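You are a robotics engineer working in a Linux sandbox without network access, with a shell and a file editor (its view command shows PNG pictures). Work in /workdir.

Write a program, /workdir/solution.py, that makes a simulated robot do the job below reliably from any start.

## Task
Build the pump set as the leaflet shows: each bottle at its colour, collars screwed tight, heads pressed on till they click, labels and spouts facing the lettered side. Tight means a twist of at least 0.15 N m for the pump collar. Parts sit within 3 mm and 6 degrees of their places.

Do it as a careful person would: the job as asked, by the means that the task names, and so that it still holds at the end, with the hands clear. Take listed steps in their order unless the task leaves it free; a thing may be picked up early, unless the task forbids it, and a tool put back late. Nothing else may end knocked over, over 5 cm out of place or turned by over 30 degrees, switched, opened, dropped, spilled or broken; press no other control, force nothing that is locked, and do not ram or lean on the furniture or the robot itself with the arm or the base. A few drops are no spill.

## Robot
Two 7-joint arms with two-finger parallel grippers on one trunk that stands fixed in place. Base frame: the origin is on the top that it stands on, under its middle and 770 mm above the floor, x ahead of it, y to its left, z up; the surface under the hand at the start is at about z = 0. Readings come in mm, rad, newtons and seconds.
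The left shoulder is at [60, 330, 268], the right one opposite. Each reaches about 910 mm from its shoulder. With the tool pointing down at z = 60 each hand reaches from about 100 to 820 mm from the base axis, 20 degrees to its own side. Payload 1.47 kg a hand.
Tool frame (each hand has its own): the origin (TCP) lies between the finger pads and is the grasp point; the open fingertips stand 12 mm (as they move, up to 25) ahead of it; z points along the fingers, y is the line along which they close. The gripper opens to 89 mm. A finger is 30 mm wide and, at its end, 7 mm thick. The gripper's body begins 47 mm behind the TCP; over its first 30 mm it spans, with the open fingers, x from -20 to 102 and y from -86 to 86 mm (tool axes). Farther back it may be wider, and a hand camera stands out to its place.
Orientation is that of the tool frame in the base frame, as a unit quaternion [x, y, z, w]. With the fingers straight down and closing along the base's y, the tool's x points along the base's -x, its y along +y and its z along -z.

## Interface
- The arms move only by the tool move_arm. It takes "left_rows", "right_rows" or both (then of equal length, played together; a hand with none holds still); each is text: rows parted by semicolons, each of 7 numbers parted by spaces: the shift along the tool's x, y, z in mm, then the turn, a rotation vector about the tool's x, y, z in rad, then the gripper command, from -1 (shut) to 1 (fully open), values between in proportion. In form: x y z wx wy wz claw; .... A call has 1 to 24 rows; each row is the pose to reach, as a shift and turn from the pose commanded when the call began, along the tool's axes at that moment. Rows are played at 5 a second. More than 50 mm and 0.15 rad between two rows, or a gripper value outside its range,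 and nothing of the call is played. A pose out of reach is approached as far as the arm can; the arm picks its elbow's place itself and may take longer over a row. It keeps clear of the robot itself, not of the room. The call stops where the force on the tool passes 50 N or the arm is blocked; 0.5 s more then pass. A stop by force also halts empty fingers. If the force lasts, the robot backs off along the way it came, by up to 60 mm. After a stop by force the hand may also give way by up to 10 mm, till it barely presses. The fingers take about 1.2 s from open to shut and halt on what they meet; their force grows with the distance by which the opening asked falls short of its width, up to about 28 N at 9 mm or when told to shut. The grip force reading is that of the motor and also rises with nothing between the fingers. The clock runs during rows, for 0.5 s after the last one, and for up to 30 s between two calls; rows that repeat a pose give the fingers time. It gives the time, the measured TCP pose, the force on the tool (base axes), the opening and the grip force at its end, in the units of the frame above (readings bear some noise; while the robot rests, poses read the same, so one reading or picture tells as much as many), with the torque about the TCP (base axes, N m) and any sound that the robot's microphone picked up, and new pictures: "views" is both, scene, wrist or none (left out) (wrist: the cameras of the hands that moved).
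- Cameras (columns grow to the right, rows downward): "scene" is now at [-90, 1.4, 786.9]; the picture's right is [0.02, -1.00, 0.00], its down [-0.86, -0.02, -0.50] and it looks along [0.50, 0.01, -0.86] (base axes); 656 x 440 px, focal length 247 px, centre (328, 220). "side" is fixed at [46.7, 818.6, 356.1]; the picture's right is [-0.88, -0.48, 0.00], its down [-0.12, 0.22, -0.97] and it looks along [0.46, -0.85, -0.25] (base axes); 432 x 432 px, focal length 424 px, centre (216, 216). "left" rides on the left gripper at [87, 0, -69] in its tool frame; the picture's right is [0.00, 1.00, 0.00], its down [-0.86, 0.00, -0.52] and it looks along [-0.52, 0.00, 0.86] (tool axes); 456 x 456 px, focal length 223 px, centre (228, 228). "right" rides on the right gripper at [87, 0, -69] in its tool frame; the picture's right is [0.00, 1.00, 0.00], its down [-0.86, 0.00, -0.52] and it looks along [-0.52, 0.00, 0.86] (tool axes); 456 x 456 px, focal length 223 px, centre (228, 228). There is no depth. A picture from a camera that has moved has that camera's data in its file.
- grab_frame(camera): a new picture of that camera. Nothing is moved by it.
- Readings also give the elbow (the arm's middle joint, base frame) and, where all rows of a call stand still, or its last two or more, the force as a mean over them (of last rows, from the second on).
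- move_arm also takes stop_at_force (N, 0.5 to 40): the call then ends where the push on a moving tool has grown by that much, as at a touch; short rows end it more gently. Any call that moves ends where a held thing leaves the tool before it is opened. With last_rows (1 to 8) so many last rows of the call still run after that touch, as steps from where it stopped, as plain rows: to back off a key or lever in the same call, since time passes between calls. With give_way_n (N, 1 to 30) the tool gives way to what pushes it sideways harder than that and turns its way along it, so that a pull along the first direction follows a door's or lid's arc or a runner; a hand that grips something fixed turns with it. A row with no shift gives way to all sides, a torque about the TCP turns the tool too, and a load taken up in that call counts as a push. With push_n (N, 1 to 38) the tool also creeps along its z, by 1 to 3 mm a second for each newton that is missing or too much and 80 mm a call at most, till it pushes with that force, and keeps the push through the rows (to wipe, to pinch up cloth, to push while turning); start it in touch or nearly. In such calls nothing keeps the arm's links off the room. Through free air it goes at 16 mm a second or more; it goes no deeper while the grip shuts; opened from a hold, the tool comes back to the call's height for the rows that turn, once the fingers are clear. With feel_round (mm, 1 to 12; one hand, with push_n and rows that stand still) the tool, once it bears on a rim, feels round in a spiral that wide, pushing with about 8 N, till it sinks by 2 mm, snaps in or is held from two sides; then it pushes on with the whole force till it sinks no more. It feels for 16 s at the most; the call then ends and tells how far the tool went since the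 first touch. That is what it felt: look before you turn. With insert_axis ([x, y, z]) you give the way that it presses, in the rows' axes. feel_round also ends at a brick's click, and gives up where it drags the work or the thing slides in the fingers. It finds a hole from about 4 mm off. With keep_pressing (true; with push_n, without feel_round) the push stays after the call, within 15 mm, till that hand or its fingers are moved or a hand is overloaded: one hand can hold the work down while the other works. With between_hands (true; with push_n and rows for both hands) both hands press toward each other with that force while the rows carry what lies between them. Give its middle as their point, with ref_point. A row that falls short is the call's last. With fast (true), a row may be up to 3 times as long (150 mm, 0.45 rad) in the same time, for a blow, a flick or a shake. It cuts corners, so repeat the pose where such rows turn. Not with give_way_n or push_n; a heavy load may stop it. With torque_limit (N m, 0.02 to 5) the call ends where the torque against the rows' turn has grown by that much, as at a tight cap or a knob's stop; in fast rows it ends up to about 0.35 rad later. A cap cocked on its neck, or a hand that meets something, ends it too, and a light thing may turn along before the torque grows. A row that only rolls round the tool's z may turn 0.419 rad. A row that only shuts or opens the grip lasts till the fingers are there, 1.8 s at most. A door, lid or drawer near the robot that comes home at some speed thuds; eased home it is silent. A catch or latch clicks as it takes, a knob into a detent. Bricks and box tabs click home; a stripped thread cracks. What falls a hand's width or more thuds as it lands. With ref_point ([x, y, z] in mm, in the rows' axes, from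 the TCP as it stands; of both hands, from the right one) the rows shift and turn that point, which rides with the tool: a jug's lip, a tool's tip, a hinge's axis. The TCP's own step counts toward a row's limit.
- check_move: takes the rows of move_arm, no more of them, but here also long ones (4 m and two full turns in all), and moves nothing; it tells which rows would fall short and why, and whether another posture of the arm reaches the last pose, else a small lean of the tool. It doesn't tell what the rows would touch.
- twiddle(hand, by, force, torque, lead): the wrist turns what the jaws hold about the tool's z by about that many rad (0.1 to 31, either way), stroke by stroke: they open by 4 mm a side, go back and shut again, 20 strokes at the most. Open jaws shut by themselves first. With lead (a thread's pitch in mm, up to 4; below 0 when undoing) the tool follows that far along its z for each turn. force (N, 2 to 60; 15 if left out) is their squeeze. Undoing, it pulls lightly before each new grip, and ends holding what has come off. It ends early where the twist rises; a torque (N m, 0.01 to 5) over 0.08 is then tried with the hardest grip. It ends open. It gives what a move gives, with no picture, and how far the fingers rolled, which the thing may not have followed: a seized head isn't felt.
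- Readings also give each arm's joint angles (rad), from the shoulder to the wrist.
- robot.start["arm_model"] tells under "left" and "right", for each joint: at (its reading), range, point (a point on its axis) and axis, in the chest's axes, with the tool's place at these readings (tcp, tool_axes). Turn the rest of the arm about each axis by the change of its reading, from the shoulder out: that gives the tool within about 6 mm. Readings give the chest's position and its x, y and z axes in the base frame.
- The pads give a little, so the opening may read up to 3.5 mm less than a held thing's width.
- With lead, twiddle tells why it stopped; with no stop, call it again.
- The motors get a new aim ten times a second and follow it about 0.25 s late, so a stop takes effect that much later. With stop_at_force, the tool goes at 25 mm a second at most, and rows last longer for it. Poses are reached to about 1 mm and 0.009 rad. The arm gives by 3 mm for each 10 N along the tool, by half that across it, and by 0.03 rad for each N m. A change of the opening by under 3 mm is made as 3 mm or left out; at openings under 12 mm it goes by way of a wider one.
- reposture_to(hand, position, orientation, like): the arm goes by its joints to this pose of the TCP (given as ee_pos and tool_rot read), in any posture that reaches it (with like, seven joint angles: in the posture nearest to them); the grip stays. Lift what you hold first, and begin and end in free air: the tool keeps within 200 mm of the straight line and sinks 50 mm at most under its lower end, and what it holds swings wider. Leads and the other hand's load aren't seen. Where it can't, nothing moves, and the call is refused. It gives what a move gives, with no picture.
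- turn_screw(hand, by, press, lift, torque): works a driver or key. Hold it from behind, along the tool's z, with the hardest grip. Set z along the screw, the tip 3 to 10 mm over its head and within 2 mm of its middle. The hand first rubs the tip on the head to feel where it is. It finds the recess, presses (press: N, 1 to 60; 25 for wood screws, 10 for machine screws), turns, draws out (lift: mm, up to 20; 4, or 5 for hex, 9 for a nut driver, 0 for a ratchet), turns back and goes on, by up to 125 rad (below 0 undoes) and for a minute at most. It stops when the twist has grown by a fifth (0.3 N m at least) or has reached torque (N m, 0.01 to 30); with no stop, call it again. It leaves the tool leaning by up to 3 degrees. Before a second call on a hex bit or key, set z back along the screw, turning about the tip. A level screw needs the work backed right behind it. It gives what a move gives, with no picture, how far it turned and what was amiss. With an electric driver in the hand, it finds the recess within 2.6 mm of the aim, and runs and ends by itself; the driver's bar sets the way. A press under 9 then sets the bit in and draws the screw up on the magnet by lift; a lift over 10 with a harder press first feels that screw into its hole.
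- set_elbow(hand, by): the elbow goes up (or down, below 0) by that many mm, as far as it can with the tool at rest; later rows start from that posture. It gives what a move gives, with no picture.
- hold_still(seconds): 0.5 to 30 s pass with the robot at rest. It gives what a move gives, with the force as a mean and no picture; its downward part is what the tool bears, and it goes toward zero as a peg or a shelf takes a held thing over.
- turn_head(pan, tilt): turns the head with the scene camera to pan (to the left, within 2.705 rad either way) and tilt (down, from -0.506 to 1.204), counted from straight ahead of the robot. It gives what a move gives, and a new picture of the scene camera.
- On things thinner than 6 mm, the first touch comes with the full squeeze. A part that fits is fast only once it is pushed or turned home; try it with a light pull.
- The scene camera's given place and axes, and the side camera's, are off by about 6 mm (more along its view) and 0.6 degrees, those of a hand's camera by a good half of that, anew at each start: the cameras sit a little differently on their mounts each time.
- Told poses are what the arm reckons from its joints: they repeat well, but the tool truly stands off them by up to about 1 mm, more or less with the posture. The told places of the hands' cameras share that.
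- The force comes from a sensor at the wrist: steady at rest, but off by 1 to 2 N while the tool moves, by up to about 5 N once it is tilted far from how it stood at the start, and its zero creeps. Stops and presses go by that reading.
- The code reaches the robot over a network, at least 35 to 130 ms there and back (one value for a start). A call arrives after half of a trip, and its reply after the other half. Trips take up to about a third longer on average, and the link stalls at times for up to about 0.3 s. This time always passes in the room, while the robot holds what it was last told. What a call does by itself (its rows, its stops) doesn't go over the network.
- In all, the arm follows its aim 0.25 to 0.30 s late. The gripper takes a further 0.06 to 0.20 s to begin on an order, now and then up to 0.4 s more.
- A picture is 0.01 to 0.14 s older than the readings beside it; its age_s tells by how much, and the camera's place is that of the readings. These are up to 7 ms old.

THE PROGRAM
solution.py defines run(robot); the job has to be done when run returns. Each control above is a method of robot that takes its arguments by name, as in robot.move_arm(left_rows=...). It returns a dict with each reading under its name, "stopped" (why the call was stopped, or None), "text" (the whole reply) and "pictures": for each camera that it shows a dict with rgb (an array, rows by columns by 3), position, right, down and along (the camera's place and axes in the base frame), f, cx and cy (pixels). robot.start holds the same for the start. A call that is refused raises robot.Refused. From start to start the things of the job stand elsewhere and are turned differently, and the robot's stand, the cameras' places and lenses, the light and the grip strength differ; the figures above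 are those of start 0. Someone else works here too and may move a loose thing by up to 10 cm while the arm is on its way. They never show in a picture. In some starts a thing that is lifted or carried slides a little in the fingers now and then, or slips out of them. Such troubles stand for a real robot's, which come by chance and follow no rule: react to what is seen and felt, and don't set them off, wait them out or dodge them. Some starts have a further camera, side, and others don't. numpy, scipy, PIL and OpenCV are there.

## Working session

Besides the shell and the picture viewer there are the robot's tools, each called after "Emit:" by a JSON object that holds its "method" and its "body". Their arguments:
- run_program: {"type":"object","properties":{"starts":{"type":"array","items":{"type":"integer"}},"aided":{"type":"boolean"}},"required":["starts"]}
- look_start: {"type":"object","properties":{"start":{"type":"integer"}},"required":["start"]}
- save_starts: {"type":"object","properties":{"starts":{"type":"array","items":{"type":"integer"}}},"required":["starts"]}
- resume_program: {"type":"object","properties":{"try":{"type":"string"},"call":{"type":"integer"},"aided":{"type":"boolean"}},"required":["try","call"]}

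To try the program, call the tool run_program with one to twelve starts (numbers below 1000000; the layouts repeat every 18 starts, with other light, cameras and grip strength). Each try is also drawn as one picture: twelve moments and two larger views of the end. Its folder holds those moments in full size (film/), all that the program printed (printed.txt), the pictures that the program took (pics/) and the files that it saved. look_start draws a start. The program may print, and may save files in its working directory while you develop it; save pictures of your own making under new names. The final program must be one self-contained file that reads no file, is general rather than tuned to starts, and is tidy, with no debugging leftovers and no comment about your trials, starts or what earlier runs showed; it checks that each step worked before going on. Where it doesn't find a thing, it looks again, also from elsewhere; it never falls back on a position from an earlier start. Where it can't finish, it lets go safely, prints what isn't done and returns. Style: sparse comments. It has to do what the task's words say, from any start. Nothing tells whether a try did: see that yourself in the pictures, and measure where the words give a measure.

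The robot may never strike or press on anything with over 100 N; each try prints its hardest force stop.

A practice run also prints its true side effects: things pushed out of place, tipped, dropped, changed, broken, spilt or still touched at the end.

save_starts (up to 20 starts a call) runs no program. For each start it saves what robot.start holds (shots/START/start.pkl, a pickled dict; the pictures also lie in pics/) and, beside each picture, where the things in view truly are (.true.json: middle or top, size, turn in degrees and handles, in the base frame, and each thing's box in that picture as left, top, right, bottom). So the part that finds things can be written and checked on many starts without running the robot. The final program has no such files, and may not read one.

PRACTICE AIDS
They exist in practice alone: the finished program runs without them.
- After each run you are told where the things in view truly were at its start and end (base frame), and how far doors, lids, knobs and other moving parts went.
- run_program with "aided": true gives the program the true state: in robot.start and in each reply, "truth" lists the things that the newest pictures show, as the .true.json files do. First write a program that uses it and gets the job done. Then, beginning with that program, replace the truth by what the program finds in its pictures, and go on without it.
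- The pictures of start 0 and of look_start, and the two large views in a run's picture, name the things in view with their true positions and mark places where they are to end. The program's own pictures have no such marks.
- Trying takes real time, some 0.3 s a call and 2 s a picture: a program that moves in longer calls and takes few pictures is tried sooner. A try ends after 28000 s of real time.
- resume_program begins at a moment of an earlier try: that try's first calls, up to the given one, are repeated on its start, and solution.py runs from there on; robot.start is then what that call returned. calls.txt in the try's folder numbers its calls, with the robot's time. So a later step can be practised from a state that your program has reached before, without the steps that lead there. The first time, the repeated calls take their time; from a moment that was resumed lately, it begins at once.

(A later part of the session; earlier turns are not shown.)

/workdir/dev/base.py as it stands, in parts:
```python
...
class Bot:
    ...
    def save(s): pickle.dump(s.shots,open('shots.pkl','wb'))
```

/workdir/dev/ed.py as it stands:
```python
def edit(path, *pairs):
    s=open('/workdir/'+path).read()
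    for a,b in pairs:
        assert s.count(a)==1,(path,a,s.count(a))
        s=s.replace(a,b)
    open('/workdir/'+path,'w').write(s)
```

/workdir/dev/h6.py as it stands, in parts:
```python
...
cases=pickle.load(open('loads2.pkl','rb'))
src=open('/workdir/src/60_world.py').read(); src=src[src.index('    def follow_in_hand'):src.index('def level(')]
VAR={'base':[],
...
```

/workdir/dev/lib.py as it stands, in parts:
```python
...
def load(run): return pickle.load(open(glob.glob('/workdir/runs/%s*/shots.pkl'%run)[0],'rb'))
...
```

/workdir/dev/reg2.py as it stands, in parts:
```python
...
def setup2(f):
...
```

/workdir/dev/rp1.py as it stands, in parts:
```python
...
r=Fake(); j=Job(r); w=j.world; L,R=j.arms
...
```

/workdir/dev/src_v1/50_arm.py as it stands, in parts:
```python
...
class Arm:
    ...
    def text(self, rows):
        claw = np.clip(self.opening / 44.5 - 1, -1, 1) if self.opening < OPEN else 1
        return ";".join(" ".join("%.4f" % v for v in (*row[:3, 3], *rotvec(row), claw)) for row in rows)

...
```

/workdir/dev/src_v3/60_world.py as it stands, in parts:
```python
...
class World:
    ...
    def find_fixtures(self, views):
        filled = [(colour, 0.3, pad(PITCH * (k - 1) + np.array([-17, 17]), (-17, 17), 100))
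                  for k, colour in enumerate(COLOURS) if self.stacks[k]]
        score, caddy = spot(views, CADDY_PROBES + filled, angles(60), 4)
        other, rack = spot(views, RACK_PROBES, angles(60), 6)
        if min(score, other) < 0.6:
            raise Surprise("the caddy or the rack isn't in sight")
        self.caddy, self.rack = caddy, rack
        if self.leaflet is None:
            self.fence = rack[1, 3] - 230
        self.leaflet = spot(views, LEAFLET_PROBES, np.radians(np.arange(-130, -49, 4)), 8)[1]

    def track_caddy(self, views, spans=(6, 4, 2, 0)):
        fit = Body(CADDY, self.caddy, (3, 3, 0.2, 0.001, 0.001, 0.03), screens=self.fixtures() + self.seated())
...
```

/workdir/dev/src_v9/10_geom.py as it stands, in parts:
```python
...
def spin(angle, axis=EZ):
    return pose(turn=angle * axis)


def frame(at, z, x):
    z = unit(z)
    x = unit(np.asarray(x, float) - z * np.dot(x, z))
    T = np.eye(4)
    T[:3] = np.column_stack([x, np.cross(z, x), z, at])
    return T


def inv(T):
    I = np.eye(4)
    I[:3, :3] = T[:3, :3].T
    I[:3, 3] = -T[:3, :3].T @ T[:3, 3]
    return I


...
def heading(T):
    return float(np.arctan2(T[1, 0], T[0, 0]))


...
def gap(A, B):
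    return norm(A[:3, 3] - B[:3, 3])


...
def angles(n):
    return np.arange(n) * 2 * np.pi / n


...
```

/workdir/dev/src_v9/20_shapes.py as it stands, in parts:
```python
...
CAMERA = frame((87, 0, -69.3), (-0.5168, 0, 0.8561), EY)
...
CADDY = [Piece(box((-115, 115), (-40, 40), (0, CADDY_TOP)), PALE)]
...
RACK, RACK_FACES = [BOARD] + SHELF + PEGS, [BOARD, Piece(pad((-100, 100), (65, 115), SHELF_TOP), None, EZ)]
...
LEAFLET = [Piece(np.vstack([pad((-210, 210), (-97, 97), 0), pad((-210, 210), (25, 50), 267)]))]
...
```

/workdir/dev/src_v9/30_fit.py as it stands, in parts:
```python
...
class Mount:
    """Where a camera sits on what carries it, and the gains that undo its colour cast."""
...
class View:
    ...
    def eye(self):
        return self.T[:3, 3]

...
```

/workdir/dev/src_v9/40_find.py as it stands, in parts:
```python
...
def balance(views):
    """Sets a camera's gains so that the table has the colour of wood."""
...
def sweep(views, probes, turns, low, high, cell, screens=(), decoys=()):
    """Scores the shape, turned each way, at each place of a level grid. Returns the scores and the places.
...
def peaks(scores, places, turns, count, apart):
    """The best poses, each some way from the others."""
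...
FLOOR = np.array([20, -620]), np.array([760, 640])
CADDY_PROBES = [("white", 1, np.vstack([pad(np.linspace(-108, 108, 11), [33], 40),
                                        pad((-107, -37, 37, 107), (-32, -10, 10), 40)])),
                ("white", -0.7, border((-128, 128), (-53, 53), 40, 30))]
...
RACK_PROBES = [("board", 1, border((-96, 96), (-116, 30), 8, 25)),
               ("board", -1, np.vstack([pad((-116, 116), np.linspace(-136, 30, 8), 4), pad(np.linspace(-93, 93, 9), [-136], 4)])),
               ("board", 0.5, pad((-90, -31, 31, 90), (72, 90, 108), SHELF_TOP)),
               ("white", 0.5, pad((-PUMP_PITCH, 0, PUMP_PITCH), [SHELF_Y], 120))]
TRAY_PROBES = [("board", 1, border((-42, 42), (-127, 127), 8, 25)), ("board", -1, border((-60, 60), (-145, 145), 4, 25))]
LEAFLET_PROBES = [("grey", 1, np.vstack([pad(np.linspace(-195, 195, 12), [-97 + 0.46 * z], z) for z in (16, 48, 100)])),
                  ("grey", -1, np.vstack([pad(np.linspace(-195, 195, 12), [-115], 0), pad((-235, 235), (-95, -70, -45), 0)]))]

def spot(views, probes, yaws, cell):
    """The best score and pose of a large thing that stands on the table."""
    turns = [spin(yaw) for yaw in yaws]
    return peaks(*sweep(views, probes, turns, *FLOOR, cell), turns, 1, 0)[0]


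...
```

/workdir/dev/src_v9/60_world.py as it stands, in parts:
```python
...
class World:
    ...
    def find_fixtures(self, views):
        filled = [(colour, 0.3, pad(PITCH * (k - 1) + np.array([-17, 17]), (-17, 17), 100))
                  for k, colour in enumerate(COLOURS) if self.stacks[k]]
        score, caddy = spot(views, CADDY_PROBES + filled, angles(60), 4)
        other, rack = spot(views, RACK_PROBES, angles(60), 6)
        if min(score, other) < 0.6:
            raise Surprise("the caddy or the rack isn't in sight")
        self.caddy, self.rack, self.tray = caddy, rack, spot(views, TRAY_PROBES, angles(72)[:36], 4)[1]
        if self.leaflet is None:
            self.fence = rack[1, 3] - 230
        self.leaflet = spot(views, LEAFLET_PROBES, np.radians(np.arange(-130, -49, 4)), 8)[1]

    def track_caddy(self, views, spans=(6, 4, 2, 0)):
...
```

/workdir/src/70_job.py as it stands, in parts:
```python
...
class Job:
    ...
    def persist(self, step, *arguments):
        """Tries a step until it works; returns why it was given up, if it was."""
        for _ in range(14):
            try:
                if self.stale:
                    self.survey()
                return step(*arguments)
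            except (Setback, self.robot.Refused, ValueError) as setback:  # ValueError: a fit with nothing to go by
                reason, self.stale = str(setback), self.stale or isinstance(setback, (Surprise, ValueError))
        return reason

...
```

```bash
cd /workdir/dev; grep -n "LEAFLET\b" -A4 ../src/20_shapes.py; cat > lf1.py <<'EOF'
from lib import *
from PIL import Image
import os
def first_views(run):
    D=run+'/pics/'; out=[]
    for cam in ('left','right'):
        M=Mount(CAMERA); names=[n for n in sorted(glob.glob(D+'*_%s.png'%cam)) if not os.path.basename(n).startswith('000')][:4]; vs=[]
        for n in names:
            p=json.load(open(n[:-4]+'.json')); p['rgb']=np.array(Image.open(n).convert('RGB'))
            vs.append(View(p,M,frame(p['position'],p['along'],p['right'])@inv(CAMERA),88.8))
        if len(vs)<4 or min(v.eye[2] for v in vs)<380: return None
        balance(vs); out+=vs
    return out
def top2(views,probes,yaws,cell,apart,**k):
    turns=[spin(y) for y in yaws]
    return peaks(*sweep(views,probes,turns,*FLOOR,cell,**k),turns,2,apart)
def f(p): return '%.2f(%4d,%4d,%4d)'%(p[0],p[1][0,3],p[1][1,3],np.degrees(heading(p[1])))
if __name__=='__main__':
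  runs=sorted(glob.glob('/workdir/runs/04[4-8]_start*')+glob.glob('/workdir/runs/05[03]_start*'),key=lambda r:(int(r.split('start')[1])%18,r))
  for run in runs[int(sys.argv[1])::2]:
    views=first_views(run)
    if not views: continue
    c=top2(views,CADDY_PROBES,angles(60),4,60)
    a=top2(views,LEAFLET_PROBES,np.radians(np.arange(-130,-49,4)),8,150)
    b=top2(views,LEAFLET_PROBES,np.radians(np.arange(-130,-49,4)),8,150,decoys=[(CADDY[:1],c[0][1])])
    t=top2(views,TRAY_PROBES,angles(72)[:36],4,100); r=top2(views,RACK_PROBES,angles(60),6,80)
    print('%2d'%(int(run.split('start')[1])%18),run[-12:],'L',*map(f,a),'| D',*map(f,b),'| T',*map(f,t),'| C %.2f %.2f R %.2f %.2f'%(c[0][0],c[1][0],r[0][0],r[1][0]),flush=True)
EOF
export OMP_NUM_THREADS=1 OPENBLAS_NUM_THREADS=1; (timeout 500 python3 lf1.py 0 > o1.txt 2>&1 &  timeout 500 python3 lf1.py 1 > o2.txt 2>&1; wait); cat o1.txt o2.txt | sort -n
```

```text
82:LEAFLET = [Piece(np.vstack([pad((-210, 210), (-97, 97), 0), pad((-210, 210), (25, 50), 267)]))]
83-MAST = [Piece(box((-80, 85), (-45, 45), (0, 70))), Piece(box((-130, 25), (-45, 45), (0, 900)))]
84-# The arms stay within these bounds: walls ahead and to the sides, and a wall shelf on brackets to the right.
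85-BOUNDS = [Piece(box((740, 1200), (-1200, 1200), (0, 1200))), Piece(box((-600, 900), (850, 1200), (0, 1200))),
86-          Piece(box((-600, 480), (-1200, -360), (715, 1200))),
 0 048_start234 L 0.71( 676, 180,-106) 0.36( 620,  36,-109) | D 0.71( 676, 180,-106) 0.36( 620,  36,-109) | T 0.35( 336, 332,  80) 0.28( 284,-172,   0) | C 1.17 0.85 R 1.38 0.88
 0 050_start108 L 0.72( 676, 180,-109) 0.35( 628,  36,-109) | D 0.72( 676, 180,-109) 0.35( 628,  36,-109) | T 0.47( 340, 332,  80) 0.32( 284,-168,   0) | C 1.43 0.88 R 1.41 0.87
 0 053_start252 L 0.49( 668, 188,-106) 0.28( 348,-108, -94) | D 0.49( 668, 188,-106) 0.24( 636,  28, -98) | T 0.43( 336, 332,  80) 0.36( 600, 124, 165) | C 1.32 0.86 R 1.32 0.84
 1 048_start235 L 0.72( 700, 164, -98) 0.49( 428, 164, -89) | D 0.72( 700, 164, -98) 0.38( 692,  12, -94) | T 0.41( 376, 272,  89) 0.32( 368,-136,  89) | C 1.68 0.69 R 1.44 0.87
 1 050_start109 L 0.69( 700, 148, -98) 0.48( 428, 156, -89) | D 0.69( 700, 148, -98) 0.34( 700, -20, -78) | T 0.39( 380, 272,  89) 0.30( 364,-248,  89) | C 1.45 0.70 R 1.41 0.83
 2 048_start236 L 0.69( 596,  60, -78) 0.37( 564, 220, -82) | D 0.69( 596,  60, -78) 0.37( 564, 220, -82) | T 0.36( 304, 376,  89) 0.28( 552, -16,   9) | C 1.46 0.78 R 1.33 0.85
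 2 050_start110 L 0.80( 588,  68, -82) 0.43( 564, 220, -82) | D 0.80( 588,  68, -82) 0.43( 564, 220, -82) | T 0.39( 304, 380,  89) 0.30( 300,-148,  89) | C 1.36 0.76 R 1.46 0.95
 3 048_start237 L 0.77( 636, 132, -74) 0.43( 676, -20, -74) | D 0.77( 636, 132, -74) 0.43( 676, -20, -74) | T 0.45( 324, 292,  95) 0.27( 336,-192,  95) | C 1.35 0.71 R 1.43 0.96
 3 050_start111 L 0.71( 636, 132, -74) 0.38( 612, 284, -82) | D 0.71( 636, 132, -74) 0.38( 612, 284, -82) | T 0.42( 324, 292,  95) 0.28( 604,  44,   9) | C 1.14 0.68 R 1.32 0.89
 4 048_start238 L 0.62( 636, -28, -94) 0.44( 436, -12, -62) | D 0.62( 636, -28, -94) 0.34( 652, 124,-102) | T 0.36( 324, 304,  89) 0.31( 372,-176,  89) | C 1.41 0.70 R 1.34 0.84
 4 050_start112 L 0.66( 636, -44, -94) 0.43( 644, 108, -94) | D 0.66( 636, -44, -94) 0.43( 644, 108, -94) | T 0.35( 324, 304,  89) 0.30( 584,-104,   0) | C 1.39 0.66 R 1.21 0.87
 5 048_start239 L 0.56( 684, 124, -86) 0.30( 676, 276, -89) | D 0.56( 684, 124, -86) 0.30( 676, 276, -89) | T 0.35( 360, 252,  95) 0.31( 392,-284,  89) | C 1.55 0.67 R 1.38 0.85
 5 050_start113 L 0.71( 692, 124, -86) 0.40( 684, 276, -89) | D 0.71( 692, 124, -86) 0.40( 684, 276, -89) | T 0.34( 360, 252,  95) 0.26( 396,-276,  89) | C 1.29 0.65 R 1.34 0.86
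 6 048_start240 L 0.74( 588, 100, -86) 0.41( 588, 252, -89) | D 0.74( 588, 100, -86) 0.41( 588, 252, -89) | T 0.50( 316, 280, 100) 0.31( 544,  32,   5) | C 1.34 0.85 R 1.23 1.03
 6 050_start114 L 0.56( 596, 108, -86) 0.38( 412,  -4, -62) | D 0.56( 596, 108, -86) 0.30( 588, 260, -89) | T 0.42( 320, 280, 100) 0.28( 544,  28,   5) | C 1.31 0.84 R 1.25 0.88
 7 046_start205 L 0.68( 636, 156, -82) 0.37( 668,   4, -78) | D 0.68( 636, 156, -82) 0.37( 668,   4, -78) | T 0.50( 316, 344,  95) 0.33( 608,  56,   9) | C 1.47 0.66 R 1.36 0.88
 7 050_start115 L 0.78( 636, 148, -82) 0.45( 628, 300, -86) | D 0.78( 636, 148, -82) 0.45( 628, 300, -86) | T 0.54( 320, 340, 100) 0.27( 312,-152,  95) | C 1.52 0.65 R 1.42 0.92
 7 053_start241 L 0.57( 636, 156, -82) 0.31( 668,   4, -78) | D 0.57( 636, 156, -82) 0.31( 668,   4, -78) | T 0.36( 324, 340,  95) 0.24( 580, 220,   9) | C 1.09 0.70 R 1.25 0.83
 8 046_start206 L 0.61( 676, 172, -86) 0.29( 684,  20, -74) | D 0.61( 676, 172, -86) 0.29( 684,  20, -74) | T 0.41( 364, 332,  95) 0.26( 464, 340,  95) | C 1.35 0.73 R 1.34 0.88
 8 047_start224 L 0.66( 676, 172, -86) 0.32( 676, 324, -89) | D 0.66( 676, 172, -86) 0.32( 676, 324, -89) | T 0.41( 372, 332,  95) 0.29( 284,-216, 165) | C 1.51 0.76 R 1.42 0.88
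 8 053_start242 L 0.55( 676, 172, -86) 0.26( 692,  20, -82) | D 0.55( 676, 172, -86) 0.26( 692,  20, -82) | T 0.38( 364, 332,  95) 0.26( 280,-220, 165) | C 1.37 0.72 R 1.33 0.83
 9 046_start207 L 0.54( 676,  20,-102) 0.35( 340,-100,-130) | D 0.54( 676,  20,-102) 0.32( 708, 172,-102) | T 0.50( 380, 244,  95) 0.32( 288,-276,   0) | C 1.34 0.67 R 1.44 0.99
 9 047_start225 L 0.71( 676,  28,-102) 0.36( 716, 196,-106) | D 0.71( 676,  28,-102) 0.36( 716, 196,-106) | T 0.50( 380, 248,  95) 0.27( 264, 244,  89) | C 1.27 0.68 R 1.31 0.77
 9 053_start243 L 0.76( 676,  12,-102) 0.39( 708, 172,-102) | D 0.76( 676,  12,-102) 0.39( 708, 172,-102) | T 0.51( 384, 248,  95) 0.30( 376,-248,  89) | C 1.34 0.72 R 1.37 0.76
10 046_start208 L 0.76( 652, 156, -94) 0.48( 364,  36,-114) | D 0.76( 652, 156, -94) 0.37( 668, 316, -94) | T 0.41( 348, 352,  89) 0.34( 372,-256,  89) | C 1.62 0.65 R 1.52 0.93
10 047_start226 L 0.66( 660, 148, -94) 0.43( 364,  28,-114) | D 0.66( 660, 148, -94) 0.32( 644,  -4, -94) | T 0.36( 356, 348,  85) 0.29( 376,-256,  89) | C 1.55 0.63 R 1.37 0.86
10 053_start244 L 0.44( 364,  28,-114) 0.42( 420, 180,-109) | D 0.42( 668, 148, -94) 0.19( 284,-564,-130) | T 0.30( 348, 348,  89) 0.28( 288,-172,   0) | C 1.47 0.67 R 1.35 0.84
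11 046_start209 L 0.59( 676, 164, -82) 0.34( 716,   4, -62) | D 0.59( 676, 164, -82) 0.34( 716,   4, -62) | T 0.38( 360, 316,  89) 0.29( 400,-260,  89) | C 1.34 0.70 R 1.38 0.83
11 047_start227 L 0.40( 668, 180, -82) 0.23( 692,  28, -78) | D 0.40( 668, 180, -82) 0.23( 692,  28, -78) | T 0.30( 360, 316,  89) 0.28( 368,-256,  89) | C 1.25 0.70 R 1.31 0.82
11 053_start245 L 0.66( 676, 164, -82) 0.35( 716,   4, -62) | D 0.66( 676, 164, -82) 0.35( 716,   4, -62) | T 0.36( 356, 320,  89) 0.29( 308,-244,   0) | C 1.37 0.70 R 1.36 0.82
12 046_start210 L 0.73( 684, 100, -94) 0.43( 372, 196, -74) | D 0.73( 684, 100, -94) 0.40( 708, 252,-102) | T 0.31( 340, 332,  95) 0.30( 332,-260,  89) | C 1.31 0.66 R 1.39 0.92
12 047_start228 L 0.71( 692,  92, -94) 0.41( 412,  44, -78) | D 0.71( 692,  92, -94) 0.39( 700, 244,-106) | T 0.29( 344, 336,  95) 0.27( 276,-164, 175) | C 1.26 0.67 R 1.28 0.83
12 053_start246 L 0.62( 700, 116, -94) 0.43( 388, 188, -78) | D 0.62( 700, 116, -94) 0.35( 692, -52, -89) | T 0.32( 344, 336,  95) 0.28( 272,-172,   0) | C 1.28 0.68 R 1.31 0.84
13 046_start211 L 0.73( 564, 148, -94) 0.40( 556,  -4, -89) | D 0.73( 564, 148, -94) 0.40( 556,  -4, -89) | T 0.35( 268, 392,  95) 0.27( 516, 232, 175) | C 1.25 0.81 R 1.26 0.95
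13 053_start247 L 0.49( 564, 148, -94) 0.24( 580, 300, -98) | D 0.49( 564, 148, -94) 0.24( 580, 300, -98) | T 0.33( 264, 392,  95) 0.30( 512,  84,   0) | C 1.09 0.79 R 1.30 0.90
14 046_start212 L 0.32( 700,  68, -89) 0.31( 340, -68,-130) | D 0.32( 700,  68, -89) 0.19( 708, -84, -86) | T 0.41( 368, 220,  95) 0.25( 268, 216,  89) | C 1.24 0.78 R 1.25 0.85
14 047_start230 L 0.59( 700,  60, -89) 0.36( 700, 212,-102) | D 0.59( 700,  60, -89) 0.36( 700, 212,-102) | T 0.47( 368, 220,  95) 0.29( 268, 220,  89) | C 1.35 0.80 R 1.33 0.89
14 053_start248 L 0.41( 692,  44, -86) 0.33( 332, -68,-130) | D 0.41( 692,  44, -86) 0.22( 692, 196, -98) | T 0.37( 364, 220,  89) 0.25( 264, 220,  89) | C 1.25 0.79 R 1.16 0.84
15 047_start213 L 0.47( 684, 228, -89) 0.30( 340,-108, -89) | D 0.47( 684, 228, -89) 0.25( 684,  76, -89) | T 0.43( 336, 332,  80) 0.31( 288,-232,   0) | C 1.35 0.68 R 1.35 0.83
15 048_start231 L 0.47( 684, 220, -89) 0.31( 340, -92, -89) | D 0.47( 684, 220, -89) 0.23( 684,  60, -89) | T 0.35( 332, 336,  80) 0.32( 288,-168,   0) | C 1.12 0.69 R 1.36 0.86
15 053_start249 L 0.35( 692, 204, -94) 0.28( 380,  28,-130) | D 0.35( 692, 204, -94) 0.16( 284,-564,-130) | T 0.35( 336, 332,  80) 0.27( 648, 136,   0) | C 1.23 0.69 R 1.22 0.79
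16 048_start232 L 0.58( 668, 196, -94) 0.36( 388, 188,-118) | D 0.58( 668, 196, -94) 0.31( 668, 348, -89) | T 0.41( 352, 396,  89) 0.34( 620, 288,   0) | C 1.21 0.67 R 1.33 0.80
16 053_start250 L 0.69( 668, 212, -89) 0.38( 668,  60, -94) | D 0.69( 668, 212, -89) 0.38( 668,  60, -94) | T 0.42( 352, 400,  89) 0.29( 408, -68,  89) | C 1.28 0.72 R 1.34 0.83
17 047_start215 L 0.58( 612, 204, -98) 0.29( 588,  52, -98) | D 0.58( 612, 204, -98) 0.29( 588,  52, -98) | T 0.46( 308, 384, 100) 0.31( 552, 136, 170) | C 1.33 0.81 R 1.40 0.94
17 048_start233 L 0.75( 612, 212,-102) 0.42( 580,  52,-102) | D 0.75( 612, 212,-102) 0.42( 580,  52,-102) | T 0.51( 308, 384, 100) 0.27( 208, 364, 100) | C 1.38 0.79 R 1.30 0.89
17 053_start251 L 0.74( 612, 204, -98) 0.36( 644, 356,-106) | D 0.74( 612, 204, -98) 0.36( 644, 356,-106) | T 0.48( 312, 380, 100) 0.27( 580, 292, 170) | C 1.36 0.77 R 1.33 0.89
```

```bash
cd /workdir/dev; python3 -c "
from PIL import Image
D='/workdir/runs/053_start244/pics/'
ns=['006_left','010_left','013_left','017_left','023_right','027_right','030_right','034_right']
W=Image.new('RGB',(4*400,2*400))
for i,n in enumerate(ns): W.paste(Image.open(D+n+'.png').convert('RGB').resize((400,400)),(400*(i%4),400*(i//4)))
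W.save('a.png')"
```

```text
(no output)
```

View /workdir/dev/a.png

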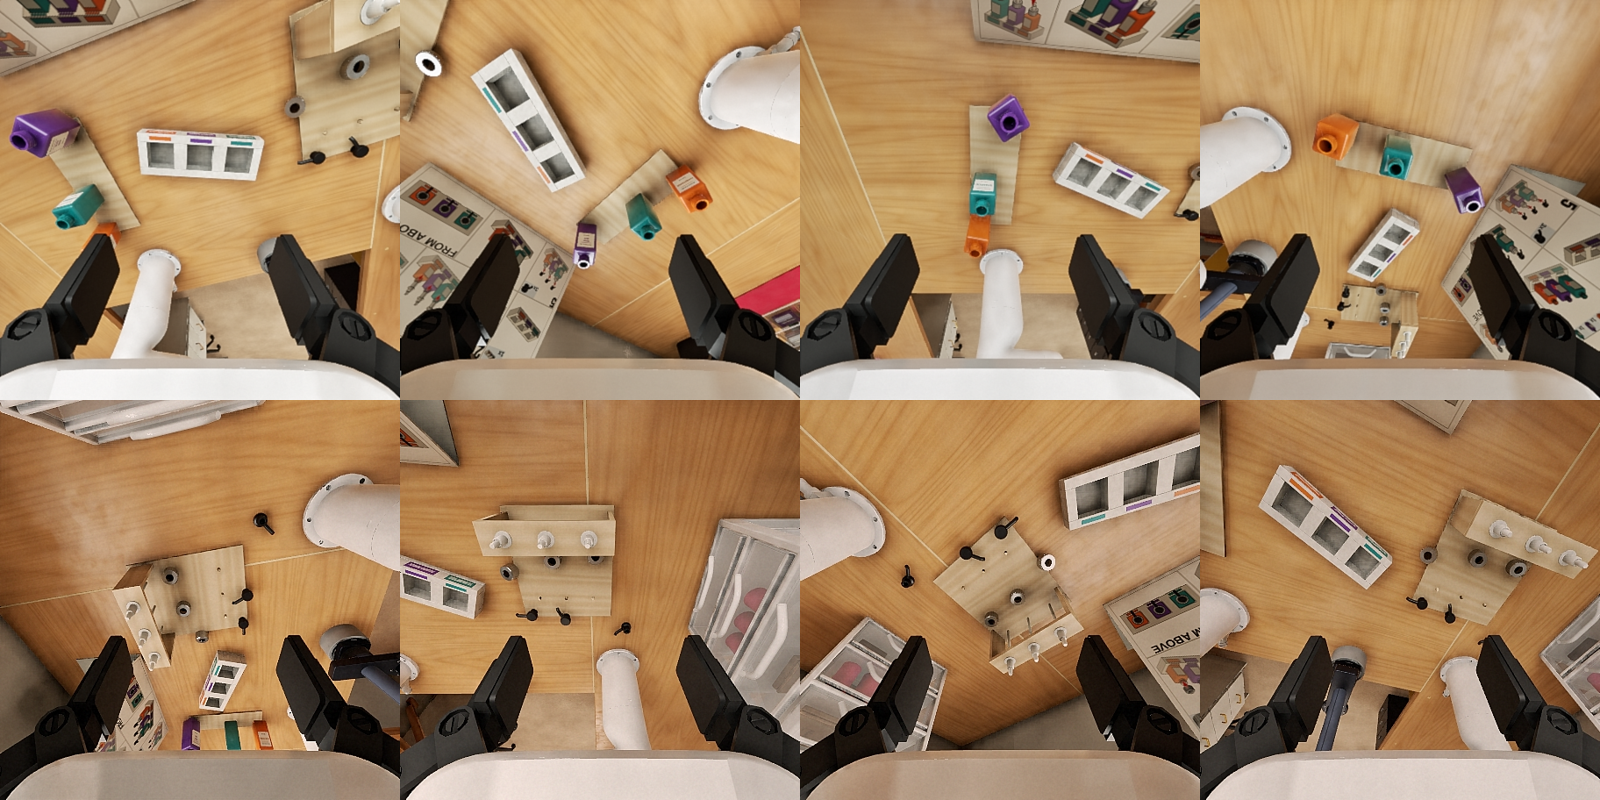

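```bash
cd /workdir/dev; sed -n 55,89p ../src/20_shapes.py; python3 - <<'EOF'
from ed import edit
edit('src/40_find.py', ('''def spot(views, probes, yaws, cell):
    """The best score and pose of a large thing that stands on the table."""
    turns = [spin(yaw) for yaw in yaws]
    return peaks(*sweep(views, probes, turns, *FLOOR, cell), turns, 1, 0)[0]
''','''def spot(views, probes, yaws, cell, *decoys):
    """The best score and pose of a large thing that stands on the table."""
    turns = [spin(yaw) for yaw in yaws]
    return peaks(*sweep(views, probes, turns, *FLOOR, cell, decoys=decoys), turns, 1, 0)[0]
'''))
edit('src/60_world.py', ('''        self.caddy, self.rack, self.tray = caddy, rack, spot(views, TRAY_PROBES, angles(72)[:36], 4)[1]
        if self.leaflet is None:
            self.fence = rack[1, 3] - 230
        self.leaflet = spot(views, LEAFLET_PROBES, np.radians(np.arange(-130, -49, 4)), 8)[1]
''','''        self.caddy, self.rack = caddy, rack
        if self.leaflet is None:
            self.fence = rack[1, 3] - 230
        self.leaflet = spot(views, LEAFLET_PROBES, np.radians(np.arange(-130, -49, 4)), 8, (CADDY[:1], caddy), (RACK, rack))[1]
        self.tray = spot(views, TRAY_PROBES, angles(72)[:36], 4, (RACK, rack), (LEAFLET, self.leaflet))[1]
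'''))
EOF
cat > lf2.py <<'EOF'
from lf1 import *
runs=sorted(glob.glob('/workdir/runs/04[4-8]_start*')+glob.glob('/workdir/runs/05[023]_start*'),key=lambda r:(int(r.split('start')[1])%18,r))
for run in runs[int(sys.argv[1])::2]:
    views=first_views(run)
    if not views: continue
    c=top2(views,CADDY_PROBES,angles(60),4,60); r=top2(views,RACK_PROBES,angles(60),6,80)
    b=top2(views,LEAFLET_PROBES,np.radians(np.arange(-130,-49,4)),8,250,decoys=[(CADDY[:1],c[0][1]),(RACK,r[0][1])])
    t=top2(views,TRAY_PROBES,angles(72)[:36],4,150,decoys=[(RACK,r[0][1]),(LEAFLET,b[0][1])])
    print('%2d'%(int(run.split('start')[1])%18),run[-12:],'| D',*map(f,b),'| T',*map(f,t),flush=True)
EOF
export OMP_NUM_THREADS=1 OPENBLAS_NUM_THREADS=1; (timeout 500 python3 lf2.py 0 > o1.txt 2>&1 &  timeout 500 python3 lf2.py 1 > o2.txt 2>&1; wait); cat o1.txt o2.txt | sort -n; python3 rp1.py
```

```text
PUMP = [Piece(lathe((2.6, -97), (3.1, -96), (3.1, -38.5), n=16), PALE),
        Piece(lathe((3.6, -38.5), (7.6, -28.5), (7.6, 0), n=24), PALE), Piece(lathe((11.9, 0), (11.9, 2.5)), PALE),
        Piece(lathe((7.2, 2.5), (7.2, 19.5), n=24), PALE), Piece(lathe((4, 19.5), (4, 34.7), (3.2, 35.7), n=24), PALE)]

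PUMP_TOP = [Piece(piece.points) for piece in PUMP[2:]]

COLLAR = [Piece(lathe((16.9, 0), (16.9, 15.5), (15.6, 20))), Piece(ring(8.2, 20), DARK, EZ), Piece(ring(15.5, 20), None, EZ),
          Piece(ring(13.3, 0), DARK, -EZ), Piece(ring(16.8, 0), None, -EZ)]


def tube(*spine):
    return np.vstack([apply(frame(at, way, EX), ring(3.5, 0, 12)) for at, way in spine])


HEAD = [Piece(lathe((8.6, 0), (8.6, 11.3), n=24), DARK),
        Piece(lathe((9, 11.3), (12.2, 13), (12.2, 21.8), (11.2, 22.8))),
        Piece(tube(((0, -10, 18.9), -EY), ((0, -32.5, 17.1), (0, -1, -0.3))), DARK),
        Piece(tube(((0, -32.5, 17.1), (0, -1, -0.3)), ((0, -37.4, 12), (0, -1, -1))), DARK)]

SHELF_TOP, SHELF_Y, PUMP_PITCH, BOARD_TOP = 112.0, 90.0, 62.0, 8.0
BOARD = Piece(box((-105, 105), (-125, 125), (0, BOARD_TOP)))
SHELF = [Piece(box(xs, (65, 115), (low, SHELF_TOP))) for xs, low in (((-100, 100), 104), ((-100, -92), 0), ((92, 100), 0))]
PEGS = [Piece(lathe((3, BOARD_TOP), (3, 19), n=8) + (x, -68, 0)) for x in (-PUMP_PITCH, 0, PUMP_PITCH)]
RACK, RACK_FACES = [BOARD] + SHELF + PEGS, [BOARD, Piece(pad((-100, 100), (65, 115), SHELF_TOP), None, EZ)]
TRAY = [Piece(box((-50, 50), (-135, 135), (0, BOARD_TOP)))]
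TABLE = [Piece(box((-200, 1000), (-1000, 1000), (-30, 0)))]
LEAFLET = [Piece(np.vstack([pad((-210, 210), (-97, 97), 0), pad((-210, 210), (25, 50), 267)]))]
MAST = [Piece(box((-80, 85), (-45, 45), (0, 70))), Piece(box((-130, 25), (-45, 45), (0, 900)))]
# The arms stay within these bounds: walls ahead and to the sides, and a wall shelf on brackets to the right.
BOUNDS = [Piece(box((740, 1200), (-1200, 1200), (0, 1200))), Piece(box((-600, 900), (850, 1200), (0, 1200))),
          Piece(box((-600, 480), (-1200, -360), (715, 1200))),
          Piece(np.vstack([pad((-600, 900), (-1200, -560), 720), pad((-600, 900), (-1200, -720), 480),
                           pad((-600, 900), (-1200, -720), 0)]))]
FEET = [Piece(lathe((66, 0), (66, 10), (50, 40), (50, 130), (62, 260), n=12) + (60, y, 0)) for y in (-330, 330)]
 0 048_start234 | D 0.71( 676, 180,-106) 0.24( 708, -68, -53) | T 0.35( 336, 332,  80) 0.16( 336,-552,  89)
 0 050_start108 | D 0.73( 676, 180,-109) 0.23( 708, -68, -58) | T 0.47( 340, 332,  80) 0.17( 192, 364,  74)
 0 053_start252 | D 0.49( 668, 188,-106) 0.19( 308,-532,-130) | T 0.43( 336, 332,  80) 0.15( 188, 364,  74)
 1 048_start235 | D 0.72( 700, 164, -98) 0.26( 732, -84, -66) | T 0.41( 376, 272,  89) 0.13( 428, 600,  89)
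 1 050_start109 | D 0.69( 700, 148, -98) 0.23( 732,-100, -66) | T 0.39( 380, 272,  89) 0.16( 336,-556,  85)
 2 048_start236 | D 0.70( 596,  60, -78) 0.25( 540, 316, -74) | T 0.36( 304, 376,  89) 0.19( 276,-556,  85)
 2 050_start110 | D 0.81( 588,  68, -82) 0.28( 620,-180, -82) | T 0.39( 304, 380,  89) 0.16( 456, 388,  95)
 3 048_start237 | D 0.77( 636, 132, -74) 0.28( 684,-116, -78) | T 0.45( 324, 292,  95) 0.16( 276,-600,  89)
 3 050_start111 | D 0.71( 636, 132, -74) 0.26( 676,-116, -78) | T 0.42( 324, 292,  95) 0.19( 272,-588,  89)
 4 048_start238 | D 0.66( 644, -20, -89) 0.20( 668, 236,-102) | T 0.36( 324, 304,  89) 0.14( 476, 560,  89)
 4 050_start112 | D 0.68( 644, -36, -89) 0.24( 652, 220, -94) | T 0.35( 324, 304,  89) 0.22( 324,-600,  89)
 4 052_start112 | D 0.69( 644, -20, -89) 0.22( 652,-276, -86) | T 0.35( 324, 304,  89) 0.22( 324,-600,  89)
 5 048_start239 | D 0.56( 684, 124, -86) 0.19( 300,-580,-130) | T 0.35( 360, 252,  95) 0.17( 472, 548,  89)
 5 050_start113 | D 0.71( 692, 124, -86) 0.25( 748,-124, -62) | T 0.34( 360, 252,  95) 0.17( 472, 560,  89)
 6 048_start240 | D 0.74( 588, 100, -86) 0.26( 572, 356, -82) | T 0.50( 316, 280, 100) 0.17( 168, 248, 105)
 6 050_start114 | D 0.56( 596, 108, -86) 0.20( 572, 364, -82) | T 0.42( 320, 280, 100) 0.15( 172, 252, 100)
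 7 046_start205 | D 0.68( 636, 156, -82) 0.28( 596, 404, -82) | T 0.50( 316, 344,  95) 0.17( 272,-548,  89)
 7 050_start115 | D 0.78( 636, 148, -82) 0.32( 716,-100, -62) | T 0.54( 320, 340, 100) 0.15( 444, 604,  89)
 7 053_start241 | D 0.57( 636, 156, -82) 0.21( 668, -92, -82) | T 0.36( 324, 340,  95) 0.14( 288,-564,  89)
 8 046_start206 | D 0.61( 676, 172, -86) 0.18( 676, -84, -89) | T 0.41( 364, 332,  95) 0.14( 332,-552,  89)
 8 047_start224 | D 0.66( 676, 172, -86) 0.21( 644, 420, -82) | T 0.41( 372, 332,  95) 0.12(  68,-212,  89)
 8 052_start116 | D 0.70( 676, 172, -86) 0.22( 676, -84, -89) | T 0.39( 364, 332,  95) 0.14( 108, 144,   9)
 8 053_start242 | D 0.55( 676, 172, -86) 0.19( 260,-588,-130) | T 0.38( 364, 332,  95) 0.10( 424, 608,  89)
 9 046_start207 | D 0.55( 676,  20,-102) 0.22( 716, 268, -94) | T 0.50( 380, 244,  95) 0.19( 228, 240,  89)
 9 047_start225 | D 0.72( 676,  28,-102) 0.23( 724, 276,-102) | T 0.50( 380, 248,  95) 0.23( 228, 240,  89)
 9 052_start117 | D 0.60( 676,  20,-102) 0.21( 708, 268, -89) | T 0.46( 380, 248,  95) 0.19( 228, 244,  89)
 9 053_start243 | D 0.77( 676,  12,-102) 0.26( 748, 252,-106) | T 0.51( 384, 248,  95) 0.24( 232, 244,  89)
10 046_start208 | D 0.77( 652, 156, -94) 0.25( 708, -92, -62) | T 0.41( 348, 352,  89) 0.13( 240, 220, 165)
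10 047_start226 | D 0.67( 660, 148, -94) 0.21( 668, 404, -89) | T 0.36( 356, 348,  85) 0.17( 332,-552,  89)
10 052_start118 | D 0.62( 652, 156, -94) 0.22( 636,-100, -94) | T 0.37( 348, 348,  89) 0.12( 240, 224, 170)
10 053_start244 | D 0.43( 668, 148, -94) 0.19( 284,-564,-130) | T 0.30( 348, 348,  89) 0.11( 240, 220, 165)
11 046_start209 | D 0.59( 676, 164, -82) 0.22( 716, -84, -78) | T 0.38( 360, 316,  89) 0.13( 476, 600,  89)
11 047_start227 | D 0.40( 668, 180, -82) 0.21( 284,-564,-130) | T 0.30( 360, 316,  89) 0.10( 108,-212,  89)
11 052_start119 | D 0.63( 676, 164, -82) 0.23( 740, -84, -74) | T 0.39( 360, 316,  89) 0.14( 112,-208,  89)
11 053_start245 | D 0.66( 676, 164, -82) 0.24( 716, -84, -78) | T 0.36( 356, 320,  89) 0.17( 112, 148,   9)
12 046_start210 | D 0.73( 684, 100, -94) 0.23( 668,-156, -94) | T 0.31( 340, 332,  95) 0.15(  64,-216,  89)
12 047_start228 | D 0.71( 692,  92, -94) 0.23( 692, 348, -86) | T 0.29( 344, 336,  95) 0.15( 108, 140,   9)
12 052_start120 | D 0.57( 692,  92, -94) 0.19( 268,-588,-130) | T 0.34( 344, 336,  95) 0.15( 444, 220,   9)
12 053_start246 | D 0.62( 700, 116, -94) 0.23( 700,-140, -82) | T 0.32( 344, 336,  95) 0.15( 324, 168,  15)
13 046_start211 | D 0.73( 564, 148, -94) 0.23( 636, -92, -50) | T 0.35( 268, 392,  95) 0.21( 244, 208, 109)
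13 052_start121 | D 0.61( 564, 148, -94) 0.19( 636, -92, -50) | T 0.34( 268, 392,  95) 0.14( 272, 220, 115)
13 053_start247 | D 0.49( 564, 148, -94) 0.15( 140, 292, -50) | T 0.33( 264, 392,  95) 0.13( 272, 212, 109)
14 046_start212 | D 0.32( 700,  68, -89) 0.15( 148, 292, -50) | T 0.41( 368, 220,  95) 0.19( 200, 216,  89)
14 047_start230 | D 0.59( 700,  60, -89) 0.20( 732,-188, -82) | T 0.47( 368, 220,  95) 0.24( 204, 220,  89)
14 052_start122 | D 0.58( 692,  68, -89) 0.24( 684,-188, -94) | T 0.40( 364, 220,  89) 0.18( 200, 220,  89)
14 053_start248 | D 0.41( 692,  44, -86) 0.17( 124, 340, -53) | T 0.37( 364, 220,  89) 0.19( 196, 220,  89)
15 047_start213 | D 0.47( 684, 228, -89) 0.19( 284,-564,-130) | T 0.43( 336, 332,  80) 0.11( 424, 600,  89)
15 048_start231 | D 0.47( 684, 220, -89) 0.21( 260,-588,-130) | T 0.35( 332, 336,  80) 0.09( 420, 608,  89)
15 053_start249 | D 0.35( 692, 204, -94) 0.16( 284,-564,-130) | T 0.35( 336, 332,  80) 0.18( 328,-560,  89)
16 048_start232 | D 0.61( 668, 196, -94) 0.26( 244,-596,-130) | T 0.41( 352, 396,  89) 0.14( 192, 416,  80)
16 052_start124 | D 0.46( 676, 228, -89) 0.22( 252,-596,-130) | T 0.40( 352, 400,  89) 0.16( 292, 148, 149)
16 053_start250 | D 0.72( 668, 212, -89) 0.26( 668, -44, -89) | T 0.42( 352, 400,  89) 0.15( 188, 420,  80)
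17 047_start215 | D 0.58( 612, 204, -98) 0.20( 204,-620,-130) | T 0.46( 308, 384, 100) 0.18( 148, 360,  95)
17 048_start233 | D 0.76( 612, 212,-102) 0.25( 580, -36, -94) | T 0.51( 308, 384, 100) 0.25( 268,-508,  89)
17 053_start251 | D 0.74( 612, 204, -98) 0.21( 580, -44, -94) | T 0.48( 312, 380, 100) 0.24( 276,-504,  89)
cal 0.9810725552050473
cal 0.971997052321297
caddy [338.6 100.8  -0.3] yaw 66.6 tilt 0.1
rack [ 364.5 -201.6   -0.1] yaw -89.8 tilt 0.1
tray [350.  353.5   0.3] yaw 87.1 tilt 0.0
leaflet [668. 148.   0.] yaw -94.0 tilt 0.0
pump [ 454.6 -139.2  112.1] yaw -89.8 tilt 0.1 True
pump [ 454.5 -201.   112.1] yaw -89.8 tilt 0.1 True
pump [ 454.6 -263.   112.1] yaw -89.8 tilt 0.1 True
teal bottle [332.5 368.    7.2] yaw -4.8 tilt 0.0 True
purple bottle [474.9 324.6   7.7] yaw 33.1 tilt 0.0 True
orange bottle [227.9 385.5   7.4] yaw 167.4 tilt 0.0 True
collar [361.8 -89.9   7.5] yaw -1.7 tilt 22.1 False
collar [ 389.1 -183.2    7.4] yaw -2.0 tilt 0.0 True
collar [ 398.5 -270.6    7.8] yaw 3.1 tilt 0.0 True
head [ 240.2 -196.6    7.5] yaw 117.3 tilt 0.0 True
head [ 253.9 -118.     7. ] yaw 178.6 tilt 0.0 True
head [ 203.7 -346.8   23.5] yaw 39.0 tilt 178.7 False
[332.5 368.    7.2] yaw 85.2 tilt 0.0 0.3829886539899273
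('left', np.float64(0.8985203329570203), 'to put it in its place') 0.5673408508300781
left [np.float64(0.3)]
left [np.float64(0.3)]
left [np.float64(0.2)]
left [np.float64(0.2)]
right [np.float64(0.3)]
right [np.float64(0.3)]
right [np.float64(2.3)]
right [np.float64(0.3)]
```

```bash
cd /workdir/dev; python3 - <<'EOF'
from ed import edit
edit('src/70_job.py', ('''        for _ in range(14):
            try:
                if self.stale:
''','''        for attempt in range(14):
            try:
                if self.stale or attempt % 5 == 4:
'''))
EOF
cat > lf3.py <<'EOF'
from reg2 import *
for f in sorted(glob.glob('sv/*.pkl'))[int(sys.argv[1])::2]:
    sn=pickle.load(open(f,'rb'))['snap']
    try: w,views,loose,held=setup2(f)
    except Setback as e: print(f,e); continue
    print(f[3:-4],'leaflet %.0f'%gap(w.leaflet,sn['leaflet']),'tray %.0f'%(gap(w.tray,sn['tray']) if sn.get('tray') is not None else -1),flush=True)
EOF
export OMP_NUM_THREADS=1 OPENBLAS_NUM_THREADS=1; (timeout 500 python3 lf3.py 0 > o1.txt 2>&1 &  timeout 500 python3 lf3.py 1 > o2.txt 2>&1; wait); cat o1.txt o2.txt | sort | awk '{printf "%s | ", $0} NR%4==0{print ""}'
```

```text
024_start57_0169 leaflet 16 tray -1 | 024_start57_0247 leaflet 0 tray -1 | 024_start57_0289 leaflet 0 tray -1 | 024_start60_0183 leaflet 8 tray -1 | 
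024_start60_0302 leaflet 8 tray -1 | 024_start60_0419 leaflet 0 tray -1 | 024_start60_0511 leaflet 0 tray -1 | 024_start64_0143 leaflet 8 tray -1 | 
024_start64_0185 leaflet 11 tray -1 | 024_start64_0262 leaflet 11 tray -1 | 024_start67_0111 leaflet 8 tray -1 | 024_start67_0150 leaflet 8 tray -1 | 
024_start68_0091 leaflet 18 tray -1 | 024_start68_0250 leaflet 18 tray -1 | 024_start68_0368 leaflet 0 tray -1 | 024_start69_0206 leaflet 25 tray -1 | 
024_start69_0249 leaflet 18 tray -1 | 024_start69_0494 leaflet 8 tray -1 | 024_start69_0588 leaflet 8 tray -1 | 031_start69_0058 leaflet 0 tray -1 | 
031_start69_0096 leaflet 16 tray -1 | 032_start60_0608 leaflet 11 tray -1 | 032_start60_0646 leaflet 11 tray -1 | 032_start75_0387 leaflet 11 tray -1 | 
032_start78_0388 leaflet 11 tray -1 | 033_start103_0221 leaflet 0 tray -1 | 033_start85_0438 leaflet 8 tray -1 | 034_start103_0226 leaflet 0 tray -1 | 
034_start103_0265 leaflet 0 tray -1 | 034_start103_0398 leaflet 0 tray -1 | 034_start103_0561 leaflet 0 tray -1 | 034_start103_0644 leaflet 0 tray -1 | 
034_start90_0103 leaflet 8 tray -1 | 034_start90_0288 leaflet 8 tray -1 | 034_start90_0432 leaflet 0 tray -1 | 034_start91_0242 leaflet 8 tray -1 | 
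034_start91_0312 leaflet 0 tray -1 | 034_start91_0497 leaflet 8 tray -1 | 034_start92_0083 leaflet 0 tray -1 | 034_start92_0308 leaflet 0 tray -1 | 
034_start92_0418 leaflet 0 tray -1 | 034_start92_0457 leaflet 0 tray -1 | 034_start94_0099 leaflet 0 tray -1 | 034_start94_0224 leaflet 24 tray -1 | 
034_start94_0293 leaflet 0 tray -1 | 034_start95_0118 leaflet 11 tray -1 | 034_start95_0326 leaflet 0 tray -1 | 035_start101_0119 leaflet 8 tray -1 | 
035_start101_0196 leaflet 8 tray -1 | 035_start101_0267 leaflet 8 tray -1 | 035_start101_0575 leaflet 8 tray -1 | 035_start101_0765 leaflet 0 tray -1 | 
035_start101_0826 leaflet 8 tray -1 | 035_start102_0289 leaflet 16 tray -1 | 035_start102_0405 leaflet 8 tray -1 | 035_start104_0080 leaflet 18 tray -1 | 
035_start104_0132 leaflet 0 tray -1 | 035_start92_0083 leaflet 0 tray -1 | 035_start92_0270 leaflet 0 tray -1 | 035_start92_0558 leaflet 8 tray -1 | 
035_start98_0133 leaflet 0 tray -1 | 035_start98_0177 leaflet 0 tray -1 | 035_start99_0076 leaflet 8 tray -1 | 035_start99_0116 leaflet 11 tray -1 | 
035_start99_0231 leaflet 0 tray -1 | 035_start99_0313 leaflet 0 tray -1 | 035_start99_0477 leaflet 0 tray -1 | 036_start100_0259 leaflet 8 tray 606 | 
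036_start100_0460 leaflet 0 tray 2 | 036_start101_0077 leaflet 0 tray 2 | 036_start101_0221 leaflet 8 tray 2 | 036_start101_0467 leaflet 8 tray 1 | 
036_start106_0112 leaflet 18 tray 3 | 036_start106_0161 leaflet 18 tray 3 | 036_start106_0214 leaflet 8 tray 3 | 036_start106_0419 leaflet 23 tray 3 | 
036_start106_0491 leaflet 23 tray 3 | 036_start107_0366 leaflet 8 tray 3 | 036_start93_0129 leaflet 0 tray 3 | 036_start93_0235 leaflet 0 tray 2 | 
036_start93_0475 leaflet 0 tray 2 | 036_start97_0076 leaflet 0 tray 3 | 036_start97_0233 leaflet 0 tray 2 | 036_start97_0365 leaflet 0 tray 2 | 
037_start106_0157 leaflet 0 tray 2 | 037_start106_0224 leaflet 23 tray 2 | 048_start234_0348 leaflet 8 tray 2 | 048_start234_0399 leaflet 11 tray 2 | 
048_start234_0449 leaflet 11 tray 2 | 048_start234_0499 leaflet 8 tray 2 | 048_start234_0549 leaflet 0 tray 2 | 048_start234_0604 leaflet 0 tray 2 | 
```

View /workdir/runs/053_start245/film.png

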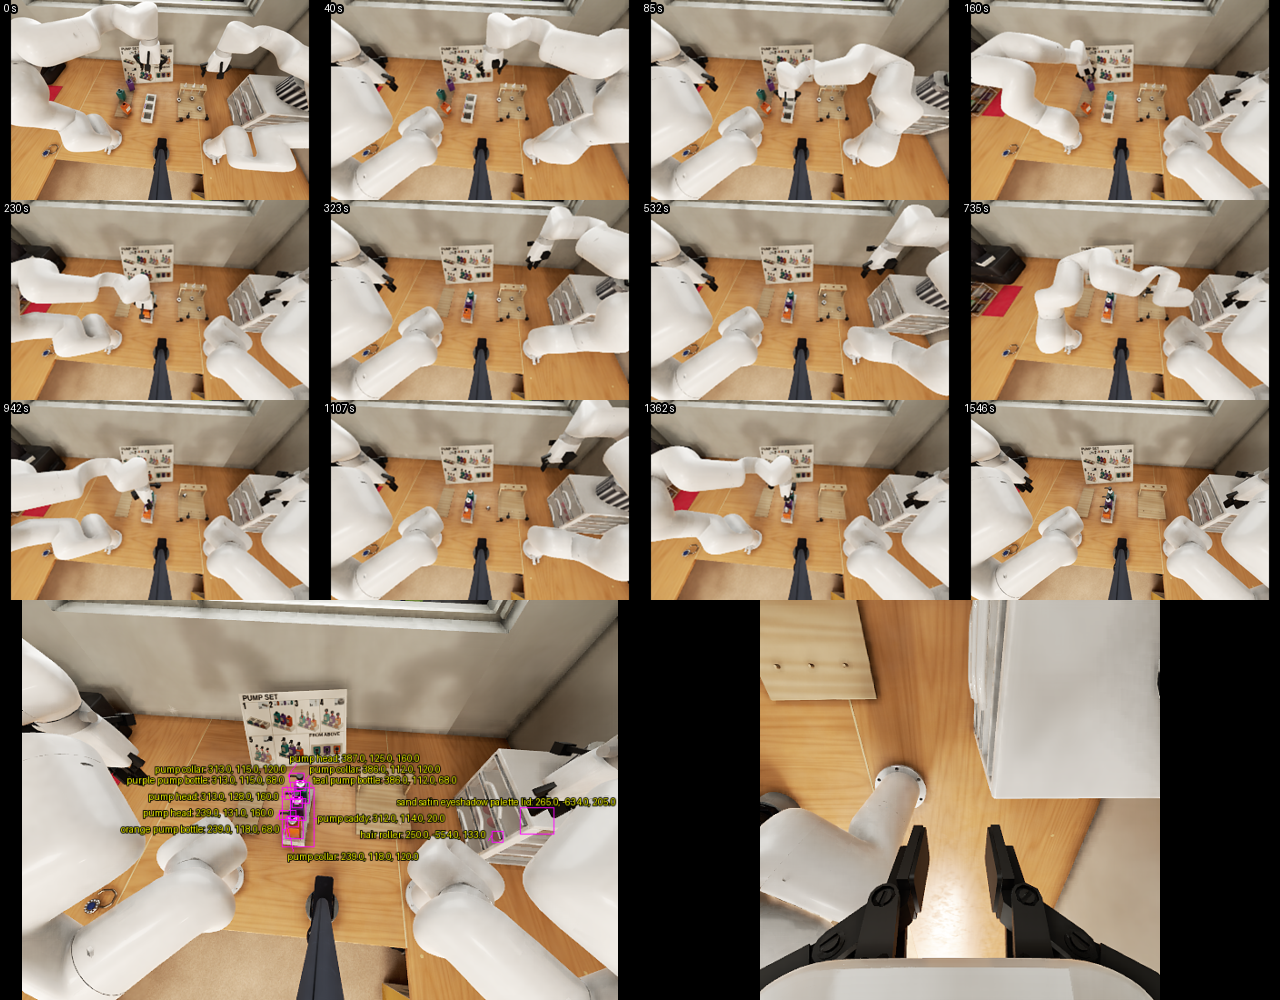

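```bash
cd /workdir/dev; cat > seq.py <<'EOF'
import glob,json,sys,os
import numpy as np
for run in sorted(glob.glob('/workdir/runs/%s*'%sys.argv[1])):
    ps=[(os.path.basename(f)[:-5],json.load(open(f))) for f in sorted(glob.glob(run+'/pics/*.json')) if not os.path.basename(f).startswith('000')]
    high=[395<p['position'][2]<403 and p['along'][2]<-0.8 for n,p in ps]
    starts=[ps[i][0] for i in range(len(ps)-3) if all(high[i:i+4]) and (i==0 or not high[i-1])]
    print(os.path.basename(run),len(ps),'surveys at',starts)
EOF
python3 seq.py 053
```

```text
053_start241 114 surveys at ['009_left', '518_left']
053_start242 97 surveys at ['006_left']
053_start243 103 surveys at ['008_left']
053_start244 110 surveys at ['006_left', '096_left', '238_left']
053_start245 180 surveys at ['007_left', '252_left', '301_left', '451_left', '515_left', '608_left']
053_start246 96 surveys at ['006_left']
053_start247 127 surveys at ['009_left', '498_left']
053_start248 95 surveys at ['006_left']
053_start249 101 surveys at ['007_left']
053_start250 104 surveys at ['007_left']
053_start251 91 surveys at ['007_left']
053_start252 103 surveys at ['006_left']
```

```bash
cd /workdir/dev; cat > before.py <<'EOF'
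import glob,os,sys
from PIL import Image,ImageDraw
rows=[a.split(':') for a in sys.argv[1:]]; n=5; S=300
W=Image.new('RGB',(n*S,len(rows)*S))
for j,(run,at) in enumerate(rows):
    fs=[f for f in sorted(glob.glob('/workdir/runs/%s/pics/*.png'%run)) if int(os.path.basename(f).split('_')[0])<int(at)][-n:]
    for i,f in enumerate(fs):
        im=Image.open(f).convert('RGB').resize((S,S)); ImageDraw.Draw(im).text((4,4),run[-3:]+' '+os.path.basename(f),fill=(255,0,0)); W.paste(im,(S*i,S*j))
W.save('a.png')
EOF
python3 before.py 053_start245:252 053_start245:301 053_start245:451 053_start245:515 053_start245:608
```

```text
(no output)
```

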